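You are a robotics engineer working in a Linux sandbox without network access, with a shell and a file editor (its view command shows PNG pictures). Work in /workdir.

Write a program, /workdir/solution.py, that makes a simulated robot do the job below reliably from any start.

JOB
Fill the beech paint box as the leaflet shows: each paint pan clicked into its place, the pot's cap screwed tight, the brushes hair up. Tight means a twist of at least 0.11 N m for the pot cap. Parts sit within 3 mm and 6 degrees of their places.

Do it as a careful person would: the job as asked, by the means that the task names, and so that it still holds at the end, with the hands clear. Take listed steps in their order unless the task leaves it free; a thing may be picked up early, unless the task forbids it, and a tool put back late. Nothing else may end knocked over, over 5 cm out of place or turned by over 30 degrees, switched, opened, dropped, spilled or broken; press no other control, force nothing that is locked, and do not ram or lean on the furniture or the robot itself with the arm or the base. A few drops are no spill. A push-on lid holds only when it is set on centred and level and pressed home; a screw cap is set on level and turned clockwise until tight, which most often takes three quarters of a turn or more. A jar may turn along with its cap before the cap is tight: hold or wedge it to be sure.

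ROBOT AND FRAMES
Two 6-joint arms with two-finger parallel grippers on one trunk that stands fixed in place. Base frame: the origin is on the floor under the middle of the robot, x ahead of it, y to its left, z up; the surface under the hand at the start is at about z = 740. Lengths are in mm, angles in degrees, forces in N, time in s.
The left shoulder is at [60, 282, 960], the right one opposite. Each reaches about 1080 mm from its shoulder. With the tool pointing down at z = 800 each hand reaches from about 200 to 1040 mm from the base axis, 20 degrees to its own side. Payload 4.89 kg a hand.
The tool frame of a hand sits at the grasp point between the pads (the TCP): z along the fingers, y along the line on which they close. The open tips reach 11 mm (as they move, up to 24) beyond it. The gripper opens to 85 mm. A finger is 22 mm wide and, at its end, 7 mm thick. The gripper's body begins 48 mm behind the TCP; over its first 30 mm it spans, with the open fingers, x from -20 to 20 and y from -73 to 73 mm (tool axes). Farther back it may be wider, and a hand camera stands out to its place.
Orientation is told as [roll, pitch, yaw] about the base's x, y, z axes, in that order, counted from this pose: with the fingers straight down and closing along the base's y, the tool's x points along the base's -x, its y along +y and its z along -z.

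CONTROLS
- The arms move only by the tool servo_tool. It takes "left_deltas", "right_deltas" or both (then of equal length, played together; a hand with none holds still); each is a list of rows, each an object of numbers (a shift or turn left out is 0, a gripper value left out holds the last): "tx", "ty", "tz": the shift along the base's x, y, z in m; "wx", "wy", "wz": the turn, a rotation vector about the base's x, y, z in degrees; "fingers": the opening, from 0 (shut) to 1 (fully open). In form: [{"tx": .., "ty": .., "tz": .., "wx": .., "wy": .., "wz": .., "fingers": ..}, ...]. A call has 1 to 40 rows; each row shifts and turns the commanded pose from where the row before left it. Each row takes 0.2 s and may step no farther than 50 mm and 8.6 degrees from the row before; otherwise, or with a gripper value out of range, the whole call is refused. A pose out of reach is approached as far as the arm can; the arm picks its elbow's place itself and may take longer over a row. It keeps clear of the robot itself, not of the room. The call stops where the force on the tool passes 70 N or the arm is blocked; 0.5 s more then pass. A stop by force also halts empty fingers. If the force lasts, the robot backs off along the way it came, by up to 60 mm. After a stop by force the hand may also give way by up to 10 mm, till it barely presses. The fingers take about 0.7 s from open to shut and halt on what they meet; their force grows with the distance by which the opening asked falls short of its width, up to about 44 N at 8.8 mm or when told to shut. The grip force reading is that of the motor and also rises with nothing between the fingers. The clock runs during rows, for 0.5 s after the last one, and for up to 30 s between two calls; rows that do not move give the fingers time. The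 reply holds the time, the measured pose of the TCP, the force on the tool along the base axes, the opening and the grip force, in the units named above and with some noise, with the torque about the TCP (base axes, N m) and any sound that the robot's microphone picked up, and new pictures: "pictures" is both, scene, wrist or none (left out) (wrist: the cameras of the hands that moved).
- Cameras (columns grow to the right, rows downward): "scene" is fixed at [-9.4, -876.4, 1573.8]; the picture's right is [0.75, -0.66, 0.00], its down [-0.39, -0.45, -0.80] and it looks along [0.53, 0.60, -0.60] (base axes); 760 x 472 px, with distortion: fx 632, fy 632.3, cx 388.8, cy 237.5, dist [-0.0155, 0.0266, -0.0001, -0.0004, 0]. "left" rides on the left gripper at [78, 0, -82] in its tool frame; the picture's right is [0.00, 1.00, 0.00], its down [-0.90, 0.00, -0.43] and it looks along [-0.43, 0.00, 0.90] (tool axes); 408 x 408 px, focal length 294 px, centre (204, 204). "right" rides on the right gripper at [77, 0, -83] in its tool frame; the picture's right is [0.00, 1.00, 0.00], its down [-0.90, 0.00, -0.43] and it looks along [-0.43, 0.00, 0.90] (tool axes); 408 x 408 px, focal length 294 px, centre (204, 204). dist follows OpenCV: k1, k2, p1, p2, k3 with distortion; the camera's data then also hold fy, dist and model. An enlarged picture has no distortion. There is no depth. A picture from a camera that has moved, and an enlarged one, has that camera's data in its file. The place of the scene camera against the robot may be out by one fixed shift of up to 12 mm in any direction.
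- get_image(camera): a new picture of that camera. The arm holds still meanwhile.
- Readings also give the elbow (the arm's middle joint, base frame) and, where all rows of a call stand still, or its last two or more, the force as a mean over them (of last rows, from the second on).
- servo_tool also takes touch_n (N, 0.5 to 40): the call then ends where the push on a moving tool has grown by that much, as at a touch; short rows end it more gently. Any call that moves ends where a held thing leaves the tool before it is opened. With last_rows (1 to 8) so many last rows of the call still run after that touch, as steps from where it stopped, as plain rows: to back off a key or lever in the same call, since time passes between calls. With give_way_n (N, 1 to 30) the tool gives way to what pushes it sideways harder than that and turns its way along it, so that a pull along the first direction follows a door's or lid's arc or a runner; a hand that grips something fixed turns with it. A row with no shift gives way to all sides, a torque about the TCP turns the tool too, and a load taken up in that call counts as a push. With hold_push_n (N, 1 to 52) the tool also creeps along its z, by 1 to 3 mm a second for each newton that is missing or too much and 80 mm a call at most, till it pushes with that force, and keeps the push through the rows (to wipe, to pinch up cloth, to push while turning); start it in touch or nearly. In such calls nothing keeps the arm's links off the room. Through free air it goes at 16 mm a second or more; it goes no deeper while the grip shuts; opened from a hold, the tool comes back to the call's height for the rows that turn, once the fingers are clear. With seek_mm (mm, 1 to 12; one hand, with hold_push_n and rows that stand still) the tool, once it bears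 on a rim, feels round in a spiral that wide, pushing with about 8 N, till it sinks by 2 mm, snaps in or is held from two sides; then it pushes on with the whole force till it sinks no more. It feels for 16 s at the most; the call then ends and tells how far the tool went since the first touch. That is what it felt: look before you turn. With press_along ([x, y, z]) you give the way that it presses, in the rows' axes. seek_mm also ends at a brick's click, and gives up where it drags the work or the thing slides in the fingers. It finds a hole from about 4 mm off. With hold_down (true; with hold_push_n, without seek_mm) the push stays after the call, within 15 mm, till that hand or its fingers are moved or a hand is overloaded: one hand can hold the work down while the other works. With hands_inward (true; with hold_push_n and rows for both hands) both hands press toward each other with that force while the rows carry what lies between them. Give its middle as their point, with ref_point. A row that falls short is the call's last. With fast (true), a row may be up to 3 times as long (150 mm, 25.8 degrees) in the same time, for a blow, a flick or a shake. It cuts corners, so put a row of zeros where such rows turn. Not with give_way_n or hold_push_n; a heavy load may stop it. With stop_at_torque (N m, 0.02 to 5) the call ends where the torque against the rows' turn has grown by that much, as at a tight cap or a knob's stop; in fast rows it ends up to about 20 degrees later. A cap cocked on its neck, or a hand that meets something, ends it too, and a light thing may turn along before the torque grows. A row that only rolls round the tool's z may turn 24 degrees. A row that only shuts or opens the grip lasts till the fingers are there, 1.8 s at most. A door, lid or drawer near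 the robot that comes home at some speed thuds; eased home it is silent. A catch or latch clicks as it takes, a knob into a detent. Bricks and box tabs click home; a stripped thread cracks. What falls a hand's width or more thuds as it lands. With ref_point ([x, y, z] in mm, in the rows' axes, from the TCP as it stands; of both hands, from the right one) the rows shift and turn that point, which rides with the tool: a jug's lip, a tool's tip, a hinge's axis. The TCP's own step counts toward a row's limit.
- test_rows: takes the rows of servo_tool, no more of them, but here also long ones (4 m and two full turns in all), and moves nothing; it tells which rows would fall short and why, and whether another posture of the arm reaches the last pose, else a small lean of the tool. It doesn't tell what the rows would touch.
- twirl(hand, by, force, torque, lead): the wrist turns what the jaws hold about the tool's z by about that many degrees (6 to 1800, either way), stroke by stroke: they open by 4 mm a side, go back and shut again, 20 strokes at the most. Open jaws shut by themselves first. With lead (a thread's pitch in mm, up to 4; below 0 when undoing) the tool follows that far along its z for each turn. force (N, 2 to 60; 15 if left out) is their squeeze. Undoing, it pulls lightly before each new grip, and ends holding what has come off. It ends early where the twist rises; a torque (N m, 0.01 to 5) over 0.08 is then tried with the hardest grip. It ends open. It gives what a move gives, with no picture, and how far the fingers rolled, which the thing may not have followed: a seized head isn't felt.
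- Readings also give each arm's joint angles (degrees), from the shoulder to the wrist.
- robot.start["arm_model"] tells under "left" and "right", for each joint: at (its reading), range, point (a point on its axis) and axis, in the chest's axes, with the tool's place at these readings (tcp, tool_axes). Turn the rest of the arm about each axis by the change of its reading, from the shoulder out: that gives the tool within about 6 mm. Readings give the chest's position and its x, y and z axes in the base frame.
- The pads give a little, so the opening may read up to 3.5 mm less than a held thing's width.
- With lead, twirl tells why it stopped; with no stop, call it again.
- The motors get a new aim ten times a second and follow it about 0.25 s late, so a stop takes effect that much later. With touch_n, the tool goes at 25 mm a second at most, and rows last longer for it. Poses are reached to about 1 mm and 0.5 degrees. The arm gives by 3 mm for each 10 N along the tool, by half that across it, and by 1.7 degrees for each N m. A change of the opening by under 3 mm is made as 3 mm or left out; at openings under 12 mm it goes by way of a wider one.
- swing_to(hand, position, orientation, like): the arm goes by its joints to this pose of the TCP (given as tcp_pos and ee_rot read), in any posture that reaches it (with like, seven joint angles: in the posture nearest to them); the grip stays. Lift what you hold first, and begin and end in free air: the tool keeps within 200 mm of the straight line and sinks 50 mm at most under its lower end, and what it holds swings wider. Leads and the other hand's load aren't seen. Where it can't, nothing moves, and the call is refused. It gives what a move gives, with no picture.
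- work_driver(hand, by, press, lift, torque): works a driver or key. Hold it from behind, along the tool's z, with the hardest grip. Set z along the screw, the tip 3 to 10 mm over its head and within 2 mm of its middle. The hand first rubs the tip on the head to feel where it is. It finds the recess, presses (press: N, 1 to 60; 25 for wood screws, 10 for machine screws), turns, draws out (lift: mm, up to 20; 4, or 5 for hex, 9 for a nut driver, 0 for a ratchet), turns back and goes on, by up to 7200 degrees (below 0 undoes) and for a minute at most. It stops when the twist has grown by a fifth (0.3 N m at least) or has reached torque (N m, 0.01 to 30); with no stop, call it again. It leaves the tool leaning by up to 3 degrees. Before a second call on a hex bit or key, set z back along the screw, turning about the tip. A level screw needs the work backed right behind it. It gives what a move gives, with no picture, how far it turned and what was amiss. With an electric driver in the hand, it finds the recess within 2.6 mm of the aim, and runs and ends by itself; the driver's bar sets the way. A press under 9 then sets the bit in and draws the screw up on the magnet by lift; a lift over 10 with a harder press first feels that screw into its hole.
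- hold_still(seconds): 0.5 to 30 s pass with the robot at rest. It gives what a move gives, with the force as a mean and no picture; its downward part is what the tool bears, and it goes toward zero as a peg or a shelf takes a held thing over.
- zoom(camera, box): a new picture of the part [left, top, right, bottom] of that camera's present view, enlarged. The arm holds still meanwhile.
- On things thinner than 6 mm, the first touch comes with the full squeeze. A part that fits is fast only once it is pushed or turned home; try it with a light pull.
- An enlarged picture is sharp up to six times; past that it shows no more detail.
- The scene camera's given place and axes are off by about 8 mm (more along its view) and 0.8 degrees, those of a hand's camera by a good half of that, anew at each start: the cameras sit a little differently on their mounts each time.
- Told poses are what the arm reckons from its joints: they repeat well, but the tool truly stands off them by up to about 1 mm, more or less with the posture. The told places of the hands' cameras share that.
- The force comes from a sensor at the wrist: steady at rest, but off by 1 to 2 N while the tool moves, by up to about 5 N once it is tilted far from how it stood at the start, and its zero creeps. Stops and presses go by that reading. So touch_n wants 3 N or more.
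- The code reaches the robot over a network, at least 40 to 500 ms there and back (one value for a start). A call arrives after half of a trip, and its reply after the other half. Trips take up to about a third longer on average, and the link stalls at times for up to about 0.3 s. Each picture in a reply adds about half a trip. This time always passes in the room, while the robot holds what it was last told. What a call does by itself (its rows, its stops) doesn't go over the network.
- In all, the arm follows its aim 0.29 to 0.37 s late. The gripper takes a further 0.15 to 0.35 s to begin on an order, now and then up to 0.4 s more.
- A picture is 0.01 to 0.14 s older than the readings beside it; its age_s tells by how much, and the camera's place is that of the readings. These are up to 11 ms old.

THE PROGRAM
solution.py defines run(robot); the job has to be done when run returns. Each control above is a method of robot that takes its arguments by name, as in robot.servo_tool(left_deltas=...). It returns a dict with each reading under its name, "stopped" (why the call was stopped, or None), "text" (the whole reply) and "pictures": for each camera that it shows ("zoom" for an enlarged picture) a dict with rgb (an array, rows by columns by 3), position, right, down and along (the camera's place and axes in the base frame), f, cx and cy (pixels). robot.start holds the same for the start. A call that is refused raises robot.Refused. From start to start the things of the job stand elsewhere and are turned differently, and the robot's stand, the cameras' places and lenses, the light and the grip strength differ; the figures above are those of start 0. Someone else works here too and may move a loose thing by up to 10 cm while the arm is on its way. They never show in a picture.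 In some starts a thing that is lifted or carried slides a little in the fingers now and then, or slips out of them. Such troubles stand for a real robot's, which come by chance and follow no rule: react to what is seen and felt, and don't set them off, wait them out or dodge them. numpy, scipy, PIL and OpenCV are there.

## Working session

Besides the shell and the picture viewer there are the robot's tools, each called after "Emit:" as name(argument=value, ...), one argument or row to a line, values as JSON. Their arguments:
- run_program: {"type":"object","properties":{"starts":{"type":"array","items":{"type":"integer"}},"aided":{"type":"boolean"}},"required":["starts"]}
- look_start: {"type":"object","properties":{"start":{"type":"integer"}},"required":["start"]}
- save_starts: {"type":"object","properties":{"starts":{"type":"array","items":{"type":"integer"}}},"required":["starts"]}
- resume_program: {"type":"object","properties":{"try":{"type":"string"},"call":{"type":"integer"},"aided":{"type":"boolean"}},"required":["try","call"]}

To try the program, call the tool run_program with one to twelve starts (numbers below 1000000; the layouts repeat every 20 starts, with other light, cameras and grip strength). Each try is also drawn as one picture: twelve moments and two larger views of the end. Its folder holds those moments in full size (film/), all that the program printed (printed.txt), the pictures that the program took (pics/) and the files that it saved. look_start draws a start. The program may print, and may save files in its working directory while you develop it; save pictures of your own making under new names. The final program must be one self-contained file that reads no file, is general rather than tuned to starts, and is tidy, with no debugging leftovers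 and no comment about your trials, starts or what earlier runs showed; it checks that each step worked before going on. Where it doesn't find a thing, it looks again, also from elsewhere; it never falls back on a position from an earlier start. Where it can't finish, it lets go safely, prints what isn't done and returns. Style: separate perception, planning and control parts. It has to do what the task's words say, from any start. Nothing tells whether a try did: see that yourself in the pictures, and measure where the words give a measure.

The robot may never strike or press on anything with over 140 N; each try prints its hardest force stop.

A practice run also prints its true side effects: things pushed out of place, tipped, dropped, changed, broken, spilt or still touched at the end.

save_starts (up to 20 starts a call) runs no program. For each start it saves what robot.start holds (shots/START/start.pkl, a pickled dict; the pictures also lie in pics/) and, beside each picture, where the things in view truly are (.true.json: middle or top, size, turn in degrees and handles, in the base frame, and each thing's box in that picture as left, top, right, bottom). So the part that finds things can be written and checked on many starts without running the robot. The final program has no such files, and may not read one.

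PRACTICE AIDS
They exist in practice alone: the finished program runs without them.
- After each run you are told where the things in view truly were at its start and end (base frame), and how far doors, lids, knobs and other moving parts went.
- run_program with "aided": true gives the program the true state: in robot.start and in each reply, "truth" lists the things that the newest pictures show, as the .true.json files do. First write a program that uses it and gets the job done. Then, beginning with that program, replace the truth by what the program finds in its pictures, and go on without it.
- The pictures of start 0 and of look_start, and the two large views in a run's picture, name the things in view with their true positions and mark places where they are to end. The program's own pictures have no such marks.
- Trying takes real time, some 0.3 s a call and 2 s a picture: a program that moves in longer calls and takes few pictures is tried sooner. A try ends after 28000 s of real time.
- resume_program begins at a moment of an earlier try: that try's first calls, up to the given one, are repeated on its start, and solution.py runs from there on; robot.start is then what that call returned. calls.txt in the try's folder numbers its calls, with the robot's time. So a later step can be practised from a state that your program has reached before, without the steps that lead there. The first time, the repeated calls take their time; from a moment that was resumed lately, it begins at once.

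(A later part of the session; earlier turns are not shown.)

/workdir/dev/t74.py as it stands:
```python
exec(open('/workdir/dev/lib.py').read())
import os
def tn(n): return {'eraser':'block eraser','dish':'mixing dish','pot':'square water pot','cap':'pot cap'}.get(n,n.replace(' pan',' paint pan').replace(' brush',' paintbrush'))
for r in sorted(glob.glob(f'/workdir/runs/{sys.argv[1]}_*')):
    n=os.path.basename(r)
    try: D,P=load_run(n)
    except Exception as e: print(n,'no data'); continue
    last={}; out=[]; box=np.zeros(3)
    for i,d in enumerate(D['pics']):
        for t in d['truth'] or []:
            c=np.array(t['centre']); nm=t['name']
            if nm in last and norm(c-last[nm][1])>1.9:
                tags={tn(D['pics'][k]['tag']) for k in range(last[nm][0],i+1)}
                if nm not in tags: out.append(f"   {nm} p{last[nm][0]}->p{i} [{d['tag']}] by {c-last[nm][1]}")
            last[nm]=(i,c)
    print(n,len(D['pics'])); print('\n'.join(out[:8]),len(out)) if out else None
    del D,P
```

Emit:
run_program(
  starts=[26,45,46,48,49,56,41,42,43,57],
  aided=true,
)

```text
start 26: the program ran to its end; ended at 782 s after 563 calls; force stops 0; side effects: none; picture: runs/025_start26/film.png
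truly, at the start (base frame, mm): beech paint box middle [429.0, 57.0, 763.0], turned 179.0 degrees; red paintbrush middle [524.0, -135.0, 756.0], turned 155.0 degrees; green paintbrush middle [569.0, -153.0, 756.0], turned -21.0 degrees; mixing dish middle [426.0, -257.0, 748.0], turned 99.0 degrees; square water pot middle [656.0, -21.0, 762.0], turned -23.0 degrees; block eraser middle [652.0, -253.0, 748.0], turned 25.0 degrees; yellow paint pan middle [559.0, 179.0, 745.0], turned -99.0 degrees; orange paint pan middle [436.0, 202.0, 745.0], turned -84.0 degrees; red paint pan middle [456.0, 508.0, 745.0], turned 53.0 degrees; pink paint pan middle [459.0, 338.0, 745.0], turned -24.0 degrees; purple paint pan middle [511.0, 207.0, 745.0], turned -91.0 degrees; blue paint pan middle [623.0, 462.0, 745.0], turned -144.0 degrees; teal paint pan middle [642.0, 325.0, 745.0], turned 100.0 degrees; green paint pan middle [697.0, 289.0, 745.0], turned 126.0 degrees; beige paint pan middle [798.0, 534.0, 745.0], turned 17.0 degrees; brown paint pan middle [562.0, 269.0, 745.0], turned 36.0 degrees
truly, at the end (base frame, mm): beech paint box middle [429.0, 56.0, 763.0], turned 180.0 degrees; red paintbrush middle [531.0, -4.0, 829.0], turned 131.0 degrees; green paintbrush middle [488.0, -5.0, 828.0], turned 109.0 degrees; mixing dish middle [346.0, 92.0, 763.0], turned 122.0 degrees; square water pot middle [346.0, 22.0, 770.0], turned -2.0 degrees; block eraser middle [433.0, -2.0, 763.0], turned 0.0 degrees; yellow paint pan middle [530.0, 45.0, 766.0], turned 180.0 degrees; orange paint pan middle [507.0, 45.0, 766.0], turned 0.0 degrees; red paint pan middle [484.0, 45.0, 766.0], turned 0.0 degrees; pink paint pan middle [462.0, 45.0, 766.0], turned 0.0 degrees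; purple paint pan middle [439.0, 45.0, 766.0], turned 180.0 degrees; blue paint pan middle [416.0, 46.0, 766.0], turned 179.0 degrees; teal paint pan middle [530.0, 100.0, 766.0], turned -1.0 degrees; green paint pan middle [507.0, 100.0, 766.0], turned 179.0 degrees; beige paint pan middle [485.0, 100.0, 766.0], turned 0.0 degrees; brown paint pan middle [462.0, 100.0, 766.0], turned -1.0 degrees
The paint box is filled.
VmHWM: 294896 kB cpu 58.827364755 clock 782.0 pics 249

start 45: the program ran to its end; ended at 927 s after 676 calls; force stops 0; side effects: none; picture: runs/025_start45/film.png
truly, at the start (base frame, mm): beech paint box middle [517.0, -25.0, 763.0], turned -64.0 degrees; red paintbrush middle [549.0, -299.0, 756.0], turned -162.0 degrees; green paintbrush middle [594.0, -281.0, 756.0], turned 22.0 degrees; mixing dish middle [642.0, -423.0, 748.0], turned 171.0 degrees; square water pot middle [700.0, -326.0, 762.0], turned 79.0 degrees; block eraser middle [400.0, -231.0, 748.0], turned 134.0 degrees; yellow paint pan middle [676.0, 173.0, 745.0], turned 16.0 degrees; orange paint pan middle [677.0, 70.0, 745.0], turned -83.0 degrees; red paint pan middle [790.0, 322.0, 745.0], turned -161.0 degrees; pink paint pan middle [636.0, 385.0, 745.0], turned 106.0 degrees; purple paint pan middle [365.0, 296.0, 745.0], turned -116.0 degrees; blue paint pan middle [574.0, 199.0, 745.0], turned 109.0 degrees; teal paint pan middle [499.0, 215.0, 745.0], turned 69.0 degrees; green paint pan middle [352.0, 88.0, 745.0], turned -134.0 degrees; brown paint pan middle [582.0, 367.0, 745.0], turned 128.0 degrees; grey paint pan middle [506.0, 396.0, 745.0], turned 118.0 degrees
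truly, at the end (base frame, mm): beech paint box middle [518.0, -26.0, 763.0], turned -64.0 degrees; mixing dish middle [523.0, -117.0, 763.0], turned -136.0 degrees; square water pot middle [586.0, -85.0, 770.0], turned 116.0 degrees; block eraser middle [569.0, 3.0, 763.0], turned 116.0 degrees; yellow paint pan middle [482.0, 69.0, 766.0], turned -64.0 degrees; orange paint pan middle [492.0, 48.0, 766.0], turned -64.0 degrees; red paint pan middle [502.0, 28.0, 766.0], turned 116.0 degrees; pink paint pan middle [512.0, 8.0, 766.0], turned 116.0 degrees; purple paint pan middle [523.0, -13.0, 766.0], turned -64.0 degrees; blue paint pan middle [533.0, -33.0, 766.0], turned 116.0 degrees; teal paint pan middle [433.0, 44.0, 766.0], turned 116.0 degrees; brown paint pan middle [463.0, -17.0, 766.0], turned 116.0 degrees; grey paint pan middle [473.0, -37.0, 766.0], turned 116.0 degrees; black paint pan middle [483.0, -57.0, 766.0], turned -64.0 degrees; pot cap middle [586.0, -85.0, 789.0], turned -138.0 degrees; brush rest middle [568.0, -278.0, 748.0], turned -70.0 degrees
The beige pan: it slipped out of the fingers.
The eraser: it slid in the fingers.
The paint box is filled.
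VmHWM: 297220 kB cpu 98.945561109 clock 926.7 pics 285

start 46: the program ran to its end; ended at 813 s after 600 calls; force stops 0; side effects: none; picture: runs/025_start46/film.png
truly, at the start (base frame, mm): beech paint box middle [429.0, 57.0, 763.0], turned 179.0 degrees; red paintbrush middle [524.0, -135.0, 756.0], turned 155.0 degrees; green paintbrush middle [569.0, -153.0, 756.0], turned -21.0 degrees; mixing dish middle [426.0, -257.0, 748.0], turned 99.0 degrees; square water pot middle [656.0, -21.0, 762.0], turned -23.0 degrees; block eraser middle [652.0, -253.0, 748.0], turned 25.0 degrees; yellow paint pan middle [559.0, 179.0, 745.0], turned -99.0 degrees; orange paint pan middle [436.0, 202.0, 745.0], turned -84.0 degrees; red paint pan middle [456.0, 508.0, 745.0], turned 53.0 degrees; pink paint pan middle [459.0, 338.0, 745.0], turned -24.0 degrees; purple paint pan middle [511.0, 207.0, 745.0], turned -91.0 degrees; blue paint pan middle [623.0, 462.0, 745.0], turned -144.0 degrees; teal paint pan middle [642.0, 325.0, 745.0], turned 100.0 degrees; green paint pan middle [697.0, 289.0, 745.0], turned 126.0 degrees; beige paint pan middle [798.0, 534.0, 745.0], turned 17.0 degrees; brown paint pan middle [562.0, 269.0, 745.0], turned 36.0 degrees
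truly, at the end (base frame, mm): beech paint box middle [433.0, 58.0, 763.0], turned 179.0 degrees; mixing dish middle [351.0, 94.0, 763.0], turned 176.0 degrees; square water pot middle [350.0, 25.0, 770.0], turned -1.0 degrees; block eraser middle [437.0, -1.0, 763.0], turned 0.0 degrees; yellow paint pan middle [534.0, 46.0, 766.0], turned 179.0 degrees; orange paint pan middle [511.0, 46.0, 766.0], turned -1.0 degrees; red paint pan middle [489.0, 46.0, 766.0], turned -1.0 degrees; pink paint pan middle [466.0, 47.0, 766.0], turned -1.0 degrees; purple paint pan middle [443.0, 47.0, 766.0], turned 180.0 degrees; blue paint pan middle [421.0, 47.0, 766.0], turned 180.0 degrees; teal paint pan middle [535.0, 101.0, 766.0], turned -1.0 degrees; green paint pan middle [512.0, 101.0, 766.0], turned 179.0 degrees; beige paint pan middle [489.0, 101.0, 766.0], turned -1.0 degrees; brown paint pan middle [467.0, 102.0, 766.0], turned 0.0 degrees; grey paint pan middle [444.0, 102.0, 766.0], turned 179.0 degrees; black paint pan middle [421.0, 102.0, 766.0], turned -1.0 degrees
The pink pan: the fingers did not get hold of it.
The paint box is filled.
VmHWM: 294616 kB cpu 83.858818599 clock 812.9 pics 263

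start 48: the program ran to its end; ended at 832 s after 583 calls; force stops 0; side effects: none; picture: runs/025_start48/film.png
truly, at the start (base frame, mm): beech paint box middle [487.0, -84.0, 763.0], turned -91.0 degrees; red paintbrush middle [589.0, -330.0, 756.0], turned -178.0 degrees; green paintbrush middle [638.0, -325.0, 756.0], turned 6.0 degrees; mixing dish middle [698.0, -228.0, 748.0], turned -5.0 degrees; square water pot middle [481.0, -325.0, 762.0], turned 21.0 degrees; block eraser middle [694.0, -309.0, 748.0], turned 169.0 degrees; yellow paint pan middle [643.0, 153.0, 745.0], turned -16.0 degrees; orange paint pan middle [496.0, 174.0, 745.0], turned -170.0 degrees; red paint pan middle [633.0, 250.0, 745.0], turned 160.0 degrees; pink paint pan middle [686.0, 113.0, 745.0], turned 172.0 degrees; purple paint pan middle [693.0, 52.0, 745.0], turned 43.0 degrees; blue paint pan middle [441.0, 338.0, 745.0], turned 180.0 degrees; teal paint pan middle [557.0, 124.0, 745.0], turned 143.0 degrees; green paint pan middle [708.0, 371.0, 745.0], turned 30.0 degrees; beige paint pan middle [463.0, 118.0, 745.0], turned -43.0 degrees; brown paint pan middle [617.0, 42.0, 745.0], turned 134.0 degrees
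truly, at the end (base frame, mm): beech paint box middle [487.0, -84.0, 763.0], turned -91.0 degrees; red paintbrush middle [548.0, 18.0, 829.0], turned -100.0 degrees; green paintbrush middle [548.0, -25.0, 828.0], turned 159.0 degrees; mixing dish middle [451.0, -166.0, 763.0], turned -22.0 degrees; square water pot middle [521.0, -167.0, 770.0], turned 0.0 degrees; block eraser middle [546.0, -81.0, 763.0], turned -90.0 degrees; yellow paint pan middle [499.0, 17.0, 766.0], turned -91.0 degrees; orange paint pan middle [499.0, -6.0, 766.0], turned 89.0 degrees; red paint pan middle [499.0, -29.0, 766.0], turned 89.0 degrees; pink paint pan middle [498.0, -52.0, 766.0], turned 89.0 degrees; purple paint pan middle [498.0, -74.0, 766.0], turned 89.0 degrees; blue paint pan middle [498.0, -97.0, 766.0], turned 89.0 degrees; teal paint pan middle [444.0, 17.0, 766.0], turned 90.0 degrees; green paint pan middle [444.0, -5.0, 766.0], turned -90.0 degrees; beige paint pan middle [444.0, -28.0, 766.0], turned -91.0 degrees; brown paint pan middle [443.0, -51.0, 766.0], turned 89.0 degrees
The paint box is filled.
VmHWM: 293144 kB cpu 59.48355647 clock 831.6 pics 250

start 49: the program ran to its end; ended at 736 s after 562 calls; force stops 0; side effects: none; picture: runs/025_start49/film.png
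truly, at the start (base frame, mm): beech paint box middle [668.0, 106.0, 763.0], turned -18.0 degrees; red paintbrush middle [715.0, -122.0, 756.0], turned 165.0 degrees; green paintbrush middle [763.0, -132.0, 756.0], turned -11.0 degrees; mixing dish middle [575.0, -85.0, 748.0], turned 133.0 degrees; square water pot middle [469.0, -278.0, 762.0], turned 125.0 degrees; block eraser middle [565.0, -168.0, 748.0], turned -38.0 degrees; yellow paint pan middle [586.0, 487.0, 745.0], turned 51.0 degrees; orange paint pan middle [720.0, 415.0, 745.0], turned 137.0 degrees; red paint pan middle [530.0, 258.0, 745.0], turned 100.0 degrees; pink paint pan middle [681.0, 328.0, 745.0], turned -173.0 degrees; purple paint pan middle [665.0, 600.0, 745.0], turned 89.0 degrees; blue paint pan middle [789.0, 261.0, 745.0], turned 6.0 degrees; teal paint pan middle [654.0, 253.0, 745.0], turned 103.0 degrees; green paint pan middle [551.0, 332.0, 745.0], turned -120.0 degrees; beige paint pan middle [641.0, 497.0, 745.0], turned 51.0 degrees; brown paint pan middle [888.0, 388.0, 745.0], turned 28.0 degrees
truly, at the end (base frame, mm): beech paint box middle [665.0, 106.0, 763.0], turned -18.0 degrees; red paintbrush middle [585.0, 194.0, 829.0], turned -6.0 degrees; green paintbrush middle [627.0, 181.0, 828.0], turned 132.0 degrees; mixing dish middle [734.0, 47.0, 763.0], turned 161.0 degrees; square water pot middle [755.0, 114.0, 770.0], turned 161.0 degrees; block eraser middle [679.0, 163.0, 763.0], turned -18.0 degrees; yellow paint pan middle [572.0, 147.0, 766.0], turned -18.0 degrees; orange paint pan middle [594.0, 140.0, 766.0], turned 162.0 degrees; red paint pan middle [616.0, 133.0, 766.0], turned 162.0 degrees; pink paint pan middle [637.0, 126.0, 766.0],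 turned 162.0 degrees; purple paint pan middle [659.0, 119.0, 766.0], turned -18.0 degrees; blue paint pan middle [680.0, 112.0, 766.0], turned -18.0 degrees; teal paint pan middle [555.0, 95.0, 766.0], turned 162.0 degrees; green paint pan middle [577.0, 88.0, 766.0], turned 162.0 degrees; beige paint pan middle [599.0, 81.0, 766.0], turned -18.0 degrees; brown paint pan middle [620.0, 74.0, 766.0], turned -18.0 degrees
The paint box is filled.
VmHWM: 294952 kB cpu 58.221667552 clock 736.5 pics 253

start 56: the program ran to its end; ended at 765 s after 597 calls; force stops 0; side effects: none; picture: runs/025_start56/film.png
truly, at the start (base frame, mm): beech paint box middle [624.0, 149.0, 763.0], turned -94.0 degrees; red paintbrush middle [652.0, -135.0, 756.0], turned -178.0 degrees; green paintbrush middle [701.0, -130.0, 756.0], turned 6.0 degrees; mixing dish middle [422.0, -102.0, 748.0], turned 60.0 degrees; square water pot middle [764.0, -104.0, 762.0], turned -106.0 degrees; block eraser middle [644.0, -317.0, 748.0], turned -54.0 degrees; yellow paint pan middle [638.0, 337.0, 745.0], turned -104.0 degrees; orange paint pan middle [565.0, 382.0, 745.0], turned 81.0 degrees; red paint pan middle [571.0, 335.0, 745.0], turned 17.0 degrees; pink paint pan middle [750.0, 164.0, 745.0], turned -114.0 degrees; purple paint pan middle [612.0, 530.0, 745.0], turned 123.0 degrees; blue paint pan middle [763.0, 371.0, 745.0], turned -8.0 degrees; teal paint pan middle [464.0, 173.0, 745.0], turned -7.0 degrees; green paint pan middle [649.0, 399.0, 745.0], turned -136.0 degrees; beige paint pan middle [515.0, 331.0, 745.0], turned 94.0 degrees; brown paint pan middle [696.0, 536.0, 745.0], turned 31.0 degrees
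truly, at the end (base frame, mm): beech paint box middle [625.0, 149.0, 763.0], turned -94.0 degrees; red paintbrush middle [691.0, 248.0, 829.0], turned -2.0 degrees; green paintbrush middle [689.0, 205.0, 828.0], turned 135.0 degrees; mixing dish middle [583.0, 69.0, 763.0], turned 104.0 degrees; square water pot middle [654.0, 64.0, 770.0], turned -94.0 degrees; block eraser middle [684.0, 149.0, 763.0], turned -94.0 degrees; yellow paint pan middle [642.0, 249.0, 766.0], turned -94.0 degrees; orange paint pan middle [640.0, 226.0, 766.0], turned 86.0 degrees; red paint pan middle [639.0, 204.0, 766.0], turned 86.0 degrees; pink paint pan middle [637.0, 181.0, 766.0], turned -94.0 degrees; purple paint pan middle [636.0, 158.0, 766.0], turned 86.0 degrees; blue paint pan middle [634.0, 136.0, 766.0], turned -94.0 degrees; teal paint pan middle [587.0, 253.0, 766.0], turned 86.0 degrees; green paint pan middle [585.0, 230.0, 766.0], turned -94.0 degrees; beige paint pan middle [584.0, 207.0, 766.0], turned 86.0 degrees; brown paint pan middle [582.0, 185.0, 766.0], turned 86.0 degrees
The paint box is filled.
VmHWM: 293860 kB cpu 59.827248278 clock 765.3 pics 265

start 41: the program ran to its end; ended at 865 s after 632 calls; force stops 0; side effects: none; picture: runs/025_start41/film.png
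truly, at the start (base frame, mm): beech paint box middle [682.0, -59.0, 763.0], turned -89.0 degrees; red paintbrush middle [690.0, -356.0, 756.0], turned -157.0 degrees; green paintbrush middle [734.0, -334.0, 756.0], turned 27.0 degrees; mixing dish middle [569.0, -271.0, 748.0], turned 158.0 degrees; square water pot middle [582.0, -357.0, 762.0], turned 91.0 degrees; block eraser middle [700.0, -517.0, 748.0], turned 75.0 degrees; yellow paint pan middle [784.0, 401.0, 745.0], turned 142.0 degrees; orange paint pan middle [721.0, 360.0, 745.0], turned -139.0 degrees; red paint pan middle [722.0, 226.0, 745.0], turned -90.0 degrees; pink paint pan middle [938.0, 157.0, 745.0], turned -111.0 degrees; purple paint pan middle [550.0, 241.0, 745.0], turned 113.0 degrees; blue paint pan middle [660.0, -247.0, 745.0], turned 90.0 degrees; teal paint pan middle [655.0, 101.0, 745.0], turned -86.0 degrees; green paint pan middle [453.0, 84.0, 745.0], turned -141.0 degrees; beige paint pan middle [712.0, 125.0, 745.0], turned -29.0 degrees; brown paint pan middle [724.0, -242.0, 745.0], turned -73.0 degrees
truly, at the end (base frame, mm): beech paint box middle [683.0, -59.0, 763.0], turned -89.0 degrees; green paintbrush middle [741.0, 1.0, 828.0], turned 120.0 degrees; mixing dish middle [650.0, -143.0, 763.0], turned -177.0 degrees; square water pot middle [720.0, -141.0, 770.0], turned 90.0 degrees; block eraser middle [741.0, -55.0, 763.0], turned 91.0 degrees; yellow paint pan middle [692.0, 42.0, 766.0], turned 91.0 degrees; orange paint pan middle [692.0, 19.0, 766.0], turned -89.0 degrees; red paint pan middle [693.0, -4.0, 766.0], turned -89.0 degrees; pink paint pan middle [693.0, -26.0, 766.0], turned -89.0 degrees; purple paint pan middle [693.0, -49.0, 766.0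], turned 91.0 degrees; blue paint pan middle [694.0, -72.0, 766.0], turned 91.0 degrees; teal paint pan middle [637.0, 41.0, 766.0], turned -89.0 degrees; green paint pan middle [637.0, 18.0, 766.0], turned -89.0 degrees; beige paint pan middle [638.0, -5.0, 766.0], turned -89.0 degrees; brown paint pan middle [638.0, -27.0, 766.0], turned -89.0 degrees; grey paint pan middle [638.0, -50.0, 766.0], turned 91.0 degrees
The purple pan: the fingers did not get hold of it.
The paint box is filled.
VmHWM: 294856 kB cpu 84.845255406 clock 865.4 pics 274

start 42: the program ran to its end; ended at 746 s after 570 calls; force stops 0; side effects: none; picture: runs/025_start42/film.png
truly, at the start (base frame, mm): beech paint box middle [583.0, 57.0, 763.0], turned -162.0 degrees; red paintbrush middle [596.0, -200.0, 756.0], turned -174.0 degrees; green paintbrush middle [644.0, -191.0, 756.0], turned 10.0 degrees; mixing dish middle [480.0, -111.0, 748.0], turned -148.0 degrees; square water pot middle [661.0, -347.0, 762.0], turned 152.0 degrees; block eraser middle [436.0, -226.0, 748.0], turned 78.0 degrees; yellow paint pan middle [686.0, 272.0, 745.0], turned -110.0 degrees; orange paint pan middle [733.0, 361.0, 745.0], turned -62.0 degrees; red paint pan middle [527.0, 477.0, 745.0], turned 101.0 degrees; pink paint pan middle [694.0, -92.0, 745.0], turned 143.0 degrees; purple paint pan middle [627.0, 206.0, 745.0], turned -71.0 degrees; blue paint pan middle [538.0, 253.0, 745.0], turned 121.0 degrees; teal paint pan middle [646.0, 378.0, 745.0], turned 85.0 degrees; green paint pan middle [587.0, 341.0, 745.0], turned -110.0 degrees; beige paint pan middle [544.0, 199.0, 745.0], turned 99.0 degrees; brown paint pan middle [855.0, 239.0, 745.0], turned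 -116.0 degrees
truly, at the end (base frame, mm): beech paint box middle [585.0, 57.0, 763.0], turned -162.0 degrees; green paintbrush middle [661.0, 19.0, 828.0], turned 127.0 degrees; mixing dish middle [495.0, 65.0, 763.0], turned -149.0 degrees; square water pot middle [517.0, -2.0, 770.0], turned -162.0 degrees; block eraser middle [607.0, 3.0, 763.0], turned 18.0 degrees; yellow paint pan middle [684.0, 78.0, 766.0], turned -162.0 degrees; orange paint pan middle [663.0, 71.0, 766.0], turned -162.0 degrees; red paint pan middle [641.0, 64.0, 766.0], turned 18.0 degrees; pink paint pan middle [620.0, 57.0, 766.0], turned -162.0 degrees; purple paint pan middle [598.0, 50.0, 766.0], turned -162.0 degrees; blue paint pan middle [576.0, 43.0, 766.0], turned 18.0 degrees; teal paint pan middle [667.0, 131.0, 766.0], turned 18.0 degrees; green paint pan middle [646.0, 124.0, 766.0], turned -162.0 degrees; beige paint pan middle [624.0, 117.0, 766.0], turned 18.0 degrees; brown paint pan middle [603.0, 110.0, 766.0], turned -162.0 degrees; grey paint pan middle [581.0, 103.0, 766.0], turned -162.0 degrees
The paint box is filled.
VmHWM: 294484 kB cpu 60.93078717 clock 746.4 pics 253

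start 43: the program ran to its end; ended at 1012 s after 655 calls; force stops 0; side effects: none; picture: runs/025_start43/film.png
truly, at the start (base frame, mm): beech paint box middle [587.0, 30.0, 763.0], turned -90.0 degrees; red paintbrush middle [554.0, -182.0, 756.0], turned 173.0 degrees; green paintbrush middle [603.0, -185.0, 756.0], turned -2.0 degrees; mixing dish middle [669.0, -236.0, 748.0], turned -160.0 degrees; square water pot middle [372.0, -1.0, 762.0], turned -134.0 degrees; block eraser middle [470.0, -181.0, 748.0], turned 107.0 degrees; yellow paint pan middle [595.0, 217.0, 745.0], turned -110.0 degrees; orange paint pan middle [519.0, 508.0, 745.0], turned -167.0 degrees; red paint pan middle [471.0, 145.0, 745.0], turned 48.0 degrees; pink paint pan middle [400.0, 282.0, 745.0], turned -154.0 degrees; purple paint pan middle [609.0, 442.0, 745.0], turned -51.0 degrees; blue paint pan middle [555.0, 433.0, 745.0], turned 136.0 degrees; teal paint pan middle [658.0, 358.0, 745.0], turned -148.0 degrees; green paint pan middle [690.0, 128.0, 745.0], turned -172.0 degrees; beige paint pan middle [646.0, 218.0, 745.0], turned 3.0 degrees; brown paint pan middle [779.0, 361.0, 745.0], turned -132.0 degrees
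truly, at the end (base frame, mm): beech paint box middle [588.0, 30.0, 763.0], turned -90.0 degrees; green paintbrush middle [647.0, 91.0, 828.0], turned 118.0 degrees; mixing dish middle [553.0, -52.0, 763.0], turned -125.0 degrees; square water pot middle [622.0, -53.0, 770.0], turned 179.0 degrees; block eraser middle [647.0, 34.0, 763.0], turned 90.0 degrees; yellow paint pan middle [599.0, 131.0, 766.0], turned -90.0 degrees; orange paint pan middle [599.0, 108.0, 766.0], turned 90.0 degrees; red paint pan middle [599.0, 86.0, 766.0], turned 90.0 degrees; pink paint pan middle [599.0, 63.0, 766.0], turned -91.0 degrees; purple paint pan middle [599.0, 40.0, 766.0], turned -90.0 degrees; blue paint pan middle [598.0, 18.0, 766.0], turned 90.0 degrees; teal paint pan middle [544.0, 131.0, 766.0], turned -90.0 degrees; green paint pan middle [544.0, 109.0, 766.0], turned -90.0 degrees; beige paint pan middle [544.0, 86.0, 766.0], turned -90.0 degrees; brown paint pan middle [544.0, 63.0, 766.0], turned -90.0 degrees; grey paint pan middle [544.0, 41.0, 766.0], turned -90.0 degrees
The yellow pan: it slid in the fingers.
The orange pan: it slipped out of the fingers.
The purple pan: it slipped out of the fingers.
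The eraser: it slid in the fingers.
The paint box is filled.
VmHWM: 295228 kB cpu 103.466213043 clock 1012.0 pics 290

start 57: the program ran to its end; ended at 982 s after 647 calls; force stops 0; side effects: none; picture: runs/025_start57/film.png
truly, at the start (base frame, mm): beech paint box middle [408.0, -40.0, 763.0], turned -82.0 degrees; red paintbrush middle [568.0, -313.0, 756.0], turned -171.0 degrees; green paintbrush middle [615.0, -302.0, 756.0], turned 14.0 degrees; mixing dish middle [408.0, -417.0, 748.0], turned -1.0 degrees; square water pot middle [551.0, -202.0, 762.0], turned -45.0 degrees; block eraser middle [483.0, -379.0, 748.0], turned 104.0 degrees; yellow paint pan middle [457.0, 377.0, 745.0], turned -68.0 degrees; orange paint pan middle [619.0, 66.0, 745.0], turned 104.0 degrees; red paint pan middle [643.0, 283.0, 745.0], turned 44.0 degrees; pink paint pan middle [689.0, 52.0, 745.0], turned 69.0 degrees; purple paint pan middle [517.0, 149.0, 745.0], turned -7.0 degrees; blue paint pan middle [321.0, 190.0, 745.0], turned 55.0 degrees; teal paint pan middle [713.0, 449.0, 745.0], turned 50.0 degrees; green paint pan middle [523.0, 247.0, 745.0], turned -46.0 degrees; beige paint pan middle [466.0, 249.0, 745.0], turned -137.0 degrees; brown paint pan middle [560.0, -17.0, 745.0], turned -154.0 degrees
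truly, at the end (base frame, mm): beech paint box middle [409.0, -40.0, 763.0], turned -82.0 degrees; mixing dish middle [385.0, -126.0, 763.0], turned 9.0 degrees; square water pot middle [454.0, -117.0, 770.0], turned 7.0 degrees; block eraser middle [466.0, -28.0, 763.0], turned 98.0 degrees; yellow paint pan middle [406.0, 62.0, 766.0], turned -82.0 degrees; orange paint pan middle [409.0, 39.0, 766.0], turned 98.0 degrees; red paint pan middle [412.0, 17.0, 766.0], turned 97.0 degrees; pink paint pan middle [415.0, -6.0, 766.0], turned 98.0 degrees; purple paint pan middle [418.0, -28.0, 766.0], turned -82.0 degrees; blue paint pan middle [421.0, -51.0, 766.0], turned -82.0 degrees; teal paint pan middle [351.0, 54.0, 766.0], turned -82.0 degrees; green paint pan middle [354.0, 32.0, 766.0], turned -82.0 degrees; beige paint pan middle [357.0, 9.0, 766.0], turned -82.0 degrees; brown paint pan middle [360.0, -13.0, 766.0], turned -82.0 degrees; grey paint pan middle [363.0, -36.0, 766.0], turned -82.0 degrees; black paint pan middle [366.0, -58.0, 766.0], turned -82.0 degrees
The blue pan: it slid in the fingers.
The blue pan: it slipped out of the fingers.
The dish: it slid in the fingers.
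The paint box is filled.
VmHWM: 309156 kB cpu 112.706318186 clock 982.1 pics 278
```

```bash
cd /workdir; python3 dev/t74.py 025; grep -c "no path" runs/025_*/log.txt; grep -n "missed\|no room\|TROUBLE\|righting" runs/025_*/log.txt | cut -c1-200
```

```text
025_start26 249
   green paint pan p195->p196 [pot] by [-2.  0.  0.] 1
025_start41 274
025_start42 253
   beech paint box p209->p210 [cap] by [2. 0. 0.]
   mixing dish p209->p210 [cap] by [2. 0. 0.]
   square water pot p209->p210 [cap] by [2. 0. 0.]
   block eraser p209->p210 [cap] by [2. 1. 0.]
   yellow paint pan p209->p210 [cap] by [2. 1. 0.]
   orange paint pan p209->p210 [cap] by [2. 0. 0.]
   red paint pan p209->p210 [cap] by [2. 0. 0.]
   pink paint pan p209->p210 [cap] by [2. 0. 0.] 13
025_start43 290
025_start45 285
   beech paint box p201->p202 [black pan] by [ 0. -2.  0.]
   orange paint pan p201->p202 [black pan] by [ 0. -2.  0.]
   purple paint pan p201->p202 [black pan] by [ 0. -2.  0.]
   teal paint pan p201->p202 [black pan] by [ 0. -2.  0.]
   brown paint pan p201->p202 [black pan] by [ 1. -2.  0.] 5
025_start46 263
   beech paint box p208->p209 [cap] by [2. 1. 0.]
   mixing dish p208->p209 [cap] by [2. 0. 0.]
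   square water pot p208->p209 [cap] by [3. 0. 0.]
   block eraser p208->p209 [cap] by [2. 0. 0.]
   yellow paint pan p208->p209 [cap] by [3. 1. 0.]
   orange paint pan p208->p209 [cap] by [2. 1. 0.]
   red paint pan p208->p209 [cap] by [3. 0. 0.]
   pink paint pan p208->p209 [cap] by [3. 1. 0.] 14
025_start48 250
025_start49 253
   beech paint box p203->p204 [pot] by [-2.  0.  0.]
   mixing dish p203->p204 [pot] by [-2. -1.  0.]
   block eraser p203->p204 [pot] by [-2. -1.  0.]
   yellow paint pan p203->p204 [pot] by [-2.  0.  0.]
   orange paint pan p203->p204 [pot] by [-2.  0.  0.]
   red paint pan p203->p204 [pot] by [-2.  0.  0.]
   pink paint pan p203->p204 [pot] by [-2.  0.  0.]
   blue paint pan p203->p204 [pot] by [-2. -1.  0.] 12
025_start56 265
025_start57 278
runs/025_start26/log.txt:0
runs/025_start41/log.txt:0
runs/025_start42/log.txt:0
runs/025_start43/log.txt:0
runs/025_start45/log.txt:0
runs/025_start46/log.txt:0
runs/025_start48/log.txt:0
runs/025_start49/log.txt:0
runs/025_start56/log.txt:0
runs/025_start57/log.txt:0
runs/025_start41/log.txt:135:[327s p116] TROUBLE purple pan the fingers did not get hold of it
runs/025_start43/log.txt:59:[188s p78] TROUBLE yellow pan it slid in the fingers
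runs/025_start43/log.txt:83:[246s p92] TROUBLE orange pan it slipped out of the fingers
runs/025_start43/log.txt:156:[380s p130] TROUBLE purple pan it slipped out of the fingers
runs/025_start43/log.txt:307:[680s p214] TROUBLE eraser it slid in the fingers
runs/025_start45/log.txt:200:[391s p153] TROUBLE beige pan it slipped out of the fingers
runs/025_start45/log.txt:307:[635s p208] TROUBLE eraser it slid in the fingers
runs/025_start46/log.txt:103:[228s p99] TROUBLE pink pan the fingers did not get hold of it
runs/025_start46/log.txt:331:[691s p226] righting left [ -11.16  -13.11   60.77 -122.71  -56.69  -75.2 ] [ 0.04 -0.03  1.  ] [-0.75  0.66  0.  ]
runs/025_start57/log.txt:140:[335s p121] TROUBLE blue pan it slid in the fingers
runs/025_start57/log.txt:163:[390s p132] TROUBLE blue pan it slipped out of the fingers
runs/025_start57/log.txt:166:[404s p137] missed [295.9, 258.9, 910.7] [-0.8, 41.4, 87.6] F [-1.3, -1.5, 0.1] M [0.16, -0.15, 0.14] gap 85.3 0.0 |  
runs/025_start57/log.txt:304:[677s p204] TROUBLE dish it slid in the fingers
```

```bash
cd /workdir; sed -n 160,175p runs/025_start57/log.txt | cut -c1-330; echo; sed -n 130,150p runs/025_start41/log.txt | grep -v judge | cut -c1-200; grep "true" runs/025_start41/log.txt | head -4; echo; sed -n 98,120p runs/025_start46/log.txt | grep -v judge| cut -c1-200;  grep "true" runs/025_start46/log.txt | sed -n 1,8p; grep -h "torque" runs/025_*/log.txt | grep "stroke 14\|stroke 1[0-3] " | cut -c1-150
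```

```text
[389s p131] gripped [304.6, 151.2, 768.2] [0.4, 0.1, 54.8] F [-4.7, 0.7, 13.5] M [0.16, 0.06, -0.02] gap 29.9 37.9 |  
[389s p132] grip 0.77 192 [-0.12  0.    0.   -0.   -0.01  0.  ] [ -0.    -0.78  27.89   0.   179.9    0.  ]
[390s p132] slip [304.8, 151.1, 818.9] [0.4, 0.1, 54.9] F [-0.8, -0.4, 0.2] M [0.05, -0.12, 0.01] gap 24.1 1.7 |  
[390s p132] TROUBLE blue pan it slipped out of the fingers
[394s p135] view_box 0.99 [0.84 0.79 0.94 0.23 0.12 0.02]
[394s p135] find blue pan [305.38 150.33 757.71] 105
[404s p137] missed [295.9, 258.9, 910.7] [-0.8, 41.4, 87.6] F [-1.3, -1.5, 0.1] M [0.16, -0.15, 0.14] gap 85.3 0.0 |  
[404s p137] [-33.8 -35.  150.8  89.   57.2  46. ] ["left hand out of reach, approached as far as the arm can: row 10 (row 10: the arm would meet the robot's body; short by 11.0 mm and 7.0 degrees)"]
[407s p137]   judge blue pan 2 support [0.64 0.32] length 332 [349.84  82.76 748.45] up [ 1.   -0.01  0.  ]
[407s p137]   judge blue pan 186 support [0.92 0.91] length 450 [304.79 148.1  745.02] up [ 0.01 -0.    1.  ]
[407s p137]   judge blue pan 8 support [0.65 0.3 ] length 311 [392.47  88.52 748.47] up [1.   0.07 0.  ]
[407s p137]   judge blue pan 2 support [0.64 0.31] length 331 [343.85  81.96 748.49] up [ 1.   -0.01  0.  ]
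[407s p137]   judge blue pan 187 support [0.92 0.91] length 450 [304.75 148.14 745.07] up [0.01 0.   1.  ]
[407s p137]   judge blue pan 104 support [0.86 0.87] length 283 [304.61 148.22 745.07] up [ 0.  0. -1.]
[407s p137]   judge blue pan 104 support [0.86 0.87] length 283 [304.61 148.22 745.07] up [-0. -0. -1.]
[407s p137]   judge blue pan 5 support [0.65 0.33] length 320 [305.15 148.35 747.45] up [1.   0.02 0.04]

[316s p115] seated 0.95 182 [-0.04 -0.05  0.15  0.03 -0.69 -0.01] [0.12 0.15 0.69]
[316s p115] checkpoint 244 purple pan
[316s p115] plan purple pan left True [  0.    0.   28.4   0.  180.    0. ] 30 [693.38 -49.16 766.92]
[320s p116] lying purple pan 0.85 [-0.13  0.03  0.37  0.   -0.14  0.01]
[325s p116] gripped [550.3, 241.7, 769.2] [-0.5, 0.3, 112.7] F [-0.5, -0.2, 0.5] M [0.04, -0.08, 0.01] gap 0.0 23.6 |  
[327s p116] TROUBLE purple pan the fingers did not get hold of it
[332s p119] view_box 0.95 [ 0.27  0.01 -0.01 -0.03  0.07  0.02]
[332s p119] find purple pan [550.97 241.19 758.11] 105
[339s p122] locate purple pan evidence 198 [561.64 186.54 748.61] up [0.01 0.   1.  ]
[360s p125] locate purple pan evidence 299 [561.46 185.87 745.81] up [ 0.02 -0.    1.  ]
[360s p125]    true [561.0, 186.0, 745.0] tilt 0 in box [-248. -117.    5.] 
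[360s p125]    true [561.0, 186.0, 745.0] tilt 0 in box [-248. -117.    5.] 
[141s p71]    true [690.0, -356.0, 756.0] tilt 90 in box [297.   0.  15.] 
[152s p74]    true [734.0, -334.0, 756.0] tilt 90 in box [276.  45.  15.] 
[360s p125]    true [561.0, 186.0, 745.0] tilt 0 in box [-248. -117.    5.] 
[360s p125]    true [561.0, 186.0, 745.0] tilt 0 in box [-248. -117.    5.] 

[216s p98] seated 0.95 182 [ 0.15 -0.26  0.13 -0.   -0.6   0.02] [0.28 0.13 0.6 ]
[216s p98] checkpoint 189 pink pan
[216s p98] plan pink pan left True [  0.    0.   28.4 180.   -0.    0. ] 30 [461.56  46.85 766.47]
[220s p99] lying pink pan 0.82 [-0.08 -0.24  0.5   0.    0.12  0.05]
[225s p99] gripped [458.8, 337.6, 768.6] [0.1, -0.2, -23.5] F [0.4, 0.0, 0.0] M [-0.03, 0.06, 0.0] gap 0.0 21.8 |  
[228s p99] TROUBLE pink pan the fingers did not get hold of it
[232s p102] view_box 0.94 [0.36 0.53 0.23 0.   0.02 0.08]
[232s p102] find pink pan [457.96 337.82 757.99] 105
[240s p105] locate pink pan evidence 263 [534.41 365.81 746.  ] up [-0.01  0.    1.  ]
[118s p69]    true [524.0, -135.0, 756.0] tilt 90 in box [-98. 192.  15.] 
[129s p72]    true [569.0, -153.0, 756.0] tilt 90 in box [-143.  209.   15.] 
[261s p108]    true [536.0, 366.0, 745.0] tilt 0 in box [-105. -310.    5.] 
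[261s p108]    true [536.0, 366.0, 745.0] tilt 0 in box [-105. -310.    5.] 
[646s p206] stroke 14 j6 78 h -1.0 [345.7, 22.5, 810.1] [-0.2, -0.3, -35.5] F [0.6, 0.2, 1.1] M [-0.02, 0.02, -0.02] gap 34.3 28.4 | stopped in row 4 
[740s p229] stroke 14 j6 -34 h -0.4 [717.1, -143.2, 812.4] [-0.9, -8.9, 45.1] F [-0.9, 0.8, 0.8] M [-0.1, -0.12, -0.03] gap 34.3 38.3 | stopped in row
[619s p210] stroke 14 j6 64 h 0.0 [516.8, -2.0, 812.1] [0.1, 0.3, -34.5] F [0.0, 0.9, 0.3] M [-0.07, 0.05, -0.01] gap 34.0 29.7 | stopped in row 7 (ri
[883s p249] stroke 14 j6 -15 h 1.0 [624.2, -51.1, 813.6] [-0.3, -0.5, 36.7] F [0.5, 0.0, 1.2] M [-0.14, 0.02, 0.04] gap 34.4 37.6 | stopped in row 8 (
[802s p244] stroke 14 j6 29 h -1.3 [586.1, -83.8, 811.5] [-0.4, 0.3, -8.7] F [-0.3, -0.5, 0.7] M [-0.07, 0.07, -0.1] gap 33.9 36.8 | stopped in row 10
[649s p209] stroke 14 j6 18 h -0.2 [350.0, 25.2, 811.6] [0.1, 0.1, 24.6] F [-0.3, 0.1, 0.8] M [-0.05, -0.07, -0.01] gap 34.5 31.8 | stopped in row 10 
[703s p207] stroke 14 j6 28 h -0.3 [521.3, -166.7, 810.9] [-0.2, 0.1, -14.2] F [-0.6, -0.8, 0.8] M [0.06, 0.02, -0.02] gap 33.9 41.9 | stopped in row 
[620s p212] stroke 14 j6 62 h -1.3 [753.7, 114.2, 810.5] [-0.1, 0.2, -33.4] F [-0.7, -0.4, 1.2] M [0.09, -0.06, -0.01] gap 34.1 34.8 | stopped in row 
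[641s p224] stroke 14 j6 47 h -0.8 [654.0, 64.4, 810.8] [-0.2, -0.3, -18.0] F [-1.0, -0.6, 0.2] M [0.1, -0.07, 0.01] gap 34.4 36.1 | stopped in row 10
[852s p237] stroke 14 j6 66 h -0.1 [454.9, -117.5, 810.3] [-0.1, -0.4, -44.0] F [1.3, 0.1, 0.3] M [-0.05, 0.14, -0.01] gap 34.0 37.3 | stopped in row 
```

```bash
cd /workdir; python3 dev/clean.py solution.py && python3 -m py_compile solution.py && grep -n "open(\|pickle\|import os\|truth\|print(" solution.py; grep -n "#" solution.py | cut -c1-130; md5sum solution.py; ls runs | sed 's/.*start//' | sort -n | uniq | tr '\n' ' '
```

```text
2466 lines
1716:            print(f"Trying again, as {trouble}.")
2431:                print(f"The {thing.name}: {trouble}.")
2454:            print(f"The hands could not be parked, as {trouble}.")
2456:        print("Not done: " + ", ".join(undone) if undone else "The paint box is filled.")
2464:        print(f"Stopped, as {trouble}.")
20:# ======================================================================================
21:# Geometry
22:# ======================================================================================
196:    period: float = 360     # it looks the same when turned by this about its z; 0 if round
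197:    face: np.ndarray = None  # points that show its colour
198:    grasp: np.ndarray = None  # where it is taken, if not by its middle
199:    spare: float = 7.0      # how much wider than it the fingers open to let it go
341:    tint: tuple             # greenness, warmth and brightness against the table
342:    home: np.ndarray        # its pose in the frame of the box, or of its base
343:    depth: float            # how far above its home it meets the rim of its seat
344:    proud: float = 0.0      # how far above its home it stands until it is clicked or screwed in
345:    base: "Thing" = None    # the thing that it goes on
347:    lost: bool = True       # its pose, if any, is only where it was last
348:    fast: bool = False      # clicked in or screwed tight
384:    box_doubt: float = 0.0      # how far the box may have been moved since it was seen
485:# ======================================================================================
486:# Perception
487:# ======================================================================================
500:    doubt: float = 8.0      # how far off the hand may seem in its pictures
501:    middle: float = 0.0     # where along the tool's y it sees the middle between the fingers
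579:# ---- Fitting a known shape to the edges in pictures ------------------------------------
809:# ---- Colours -----------------------------------------------------------------------------
896:# ---- Finding the things as they were laid out --------------------------------------------
1050:# ---- Finding a thing that may lie anyhow, in pictures from several sides -----------------
1145:# ======================================================================================
1146:# Planning
1147:# ======================================================================================
1286:# ---- Paths -------------------------------------------------------------------------------
1372:# ---- Grasps ------------------------------------------------------------------------------
1617:# ---- Viewpoints --------------------------------------------------------------------------
1690:# ======================================================================================
1691:# Control
1692:# ======================================================================================
1726:        self.bias = frame()     # from the told pose to the one that the camera's place implies
1727:        self.busy = True        # not parked
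1728:        self.neighbour = []     # the other arm, parked
1729:        self.barred = []        # poses that it failed to get to
1730:        self.table = None       # the table's height as this arm reckons it
1731:        self.thing = None       # what it holds,
1732:        self.held = None        # that thing's pose in the tool frame,
1733:        self.source = None      # and where it was taken from
2089:NUDGE = 5.0     # how far the box may slide when a thing is worked into it
2097:        self.middle = None      # where the held thing seemed to be in the hand when it was taken,
2098:        self.support = 0.0      # and how well that was borne out
4e7ce96c485d5be1b4ec99e6545d63ec  solution.py
0 1 2 3 4 5 6 7 8 9 10 11 12 13 14 15 16 17 18 19 20 21 22 23 24 25 26 27 28 29 30 32 33 34 35 41 42 43 45 46 48 49 56 57 
```

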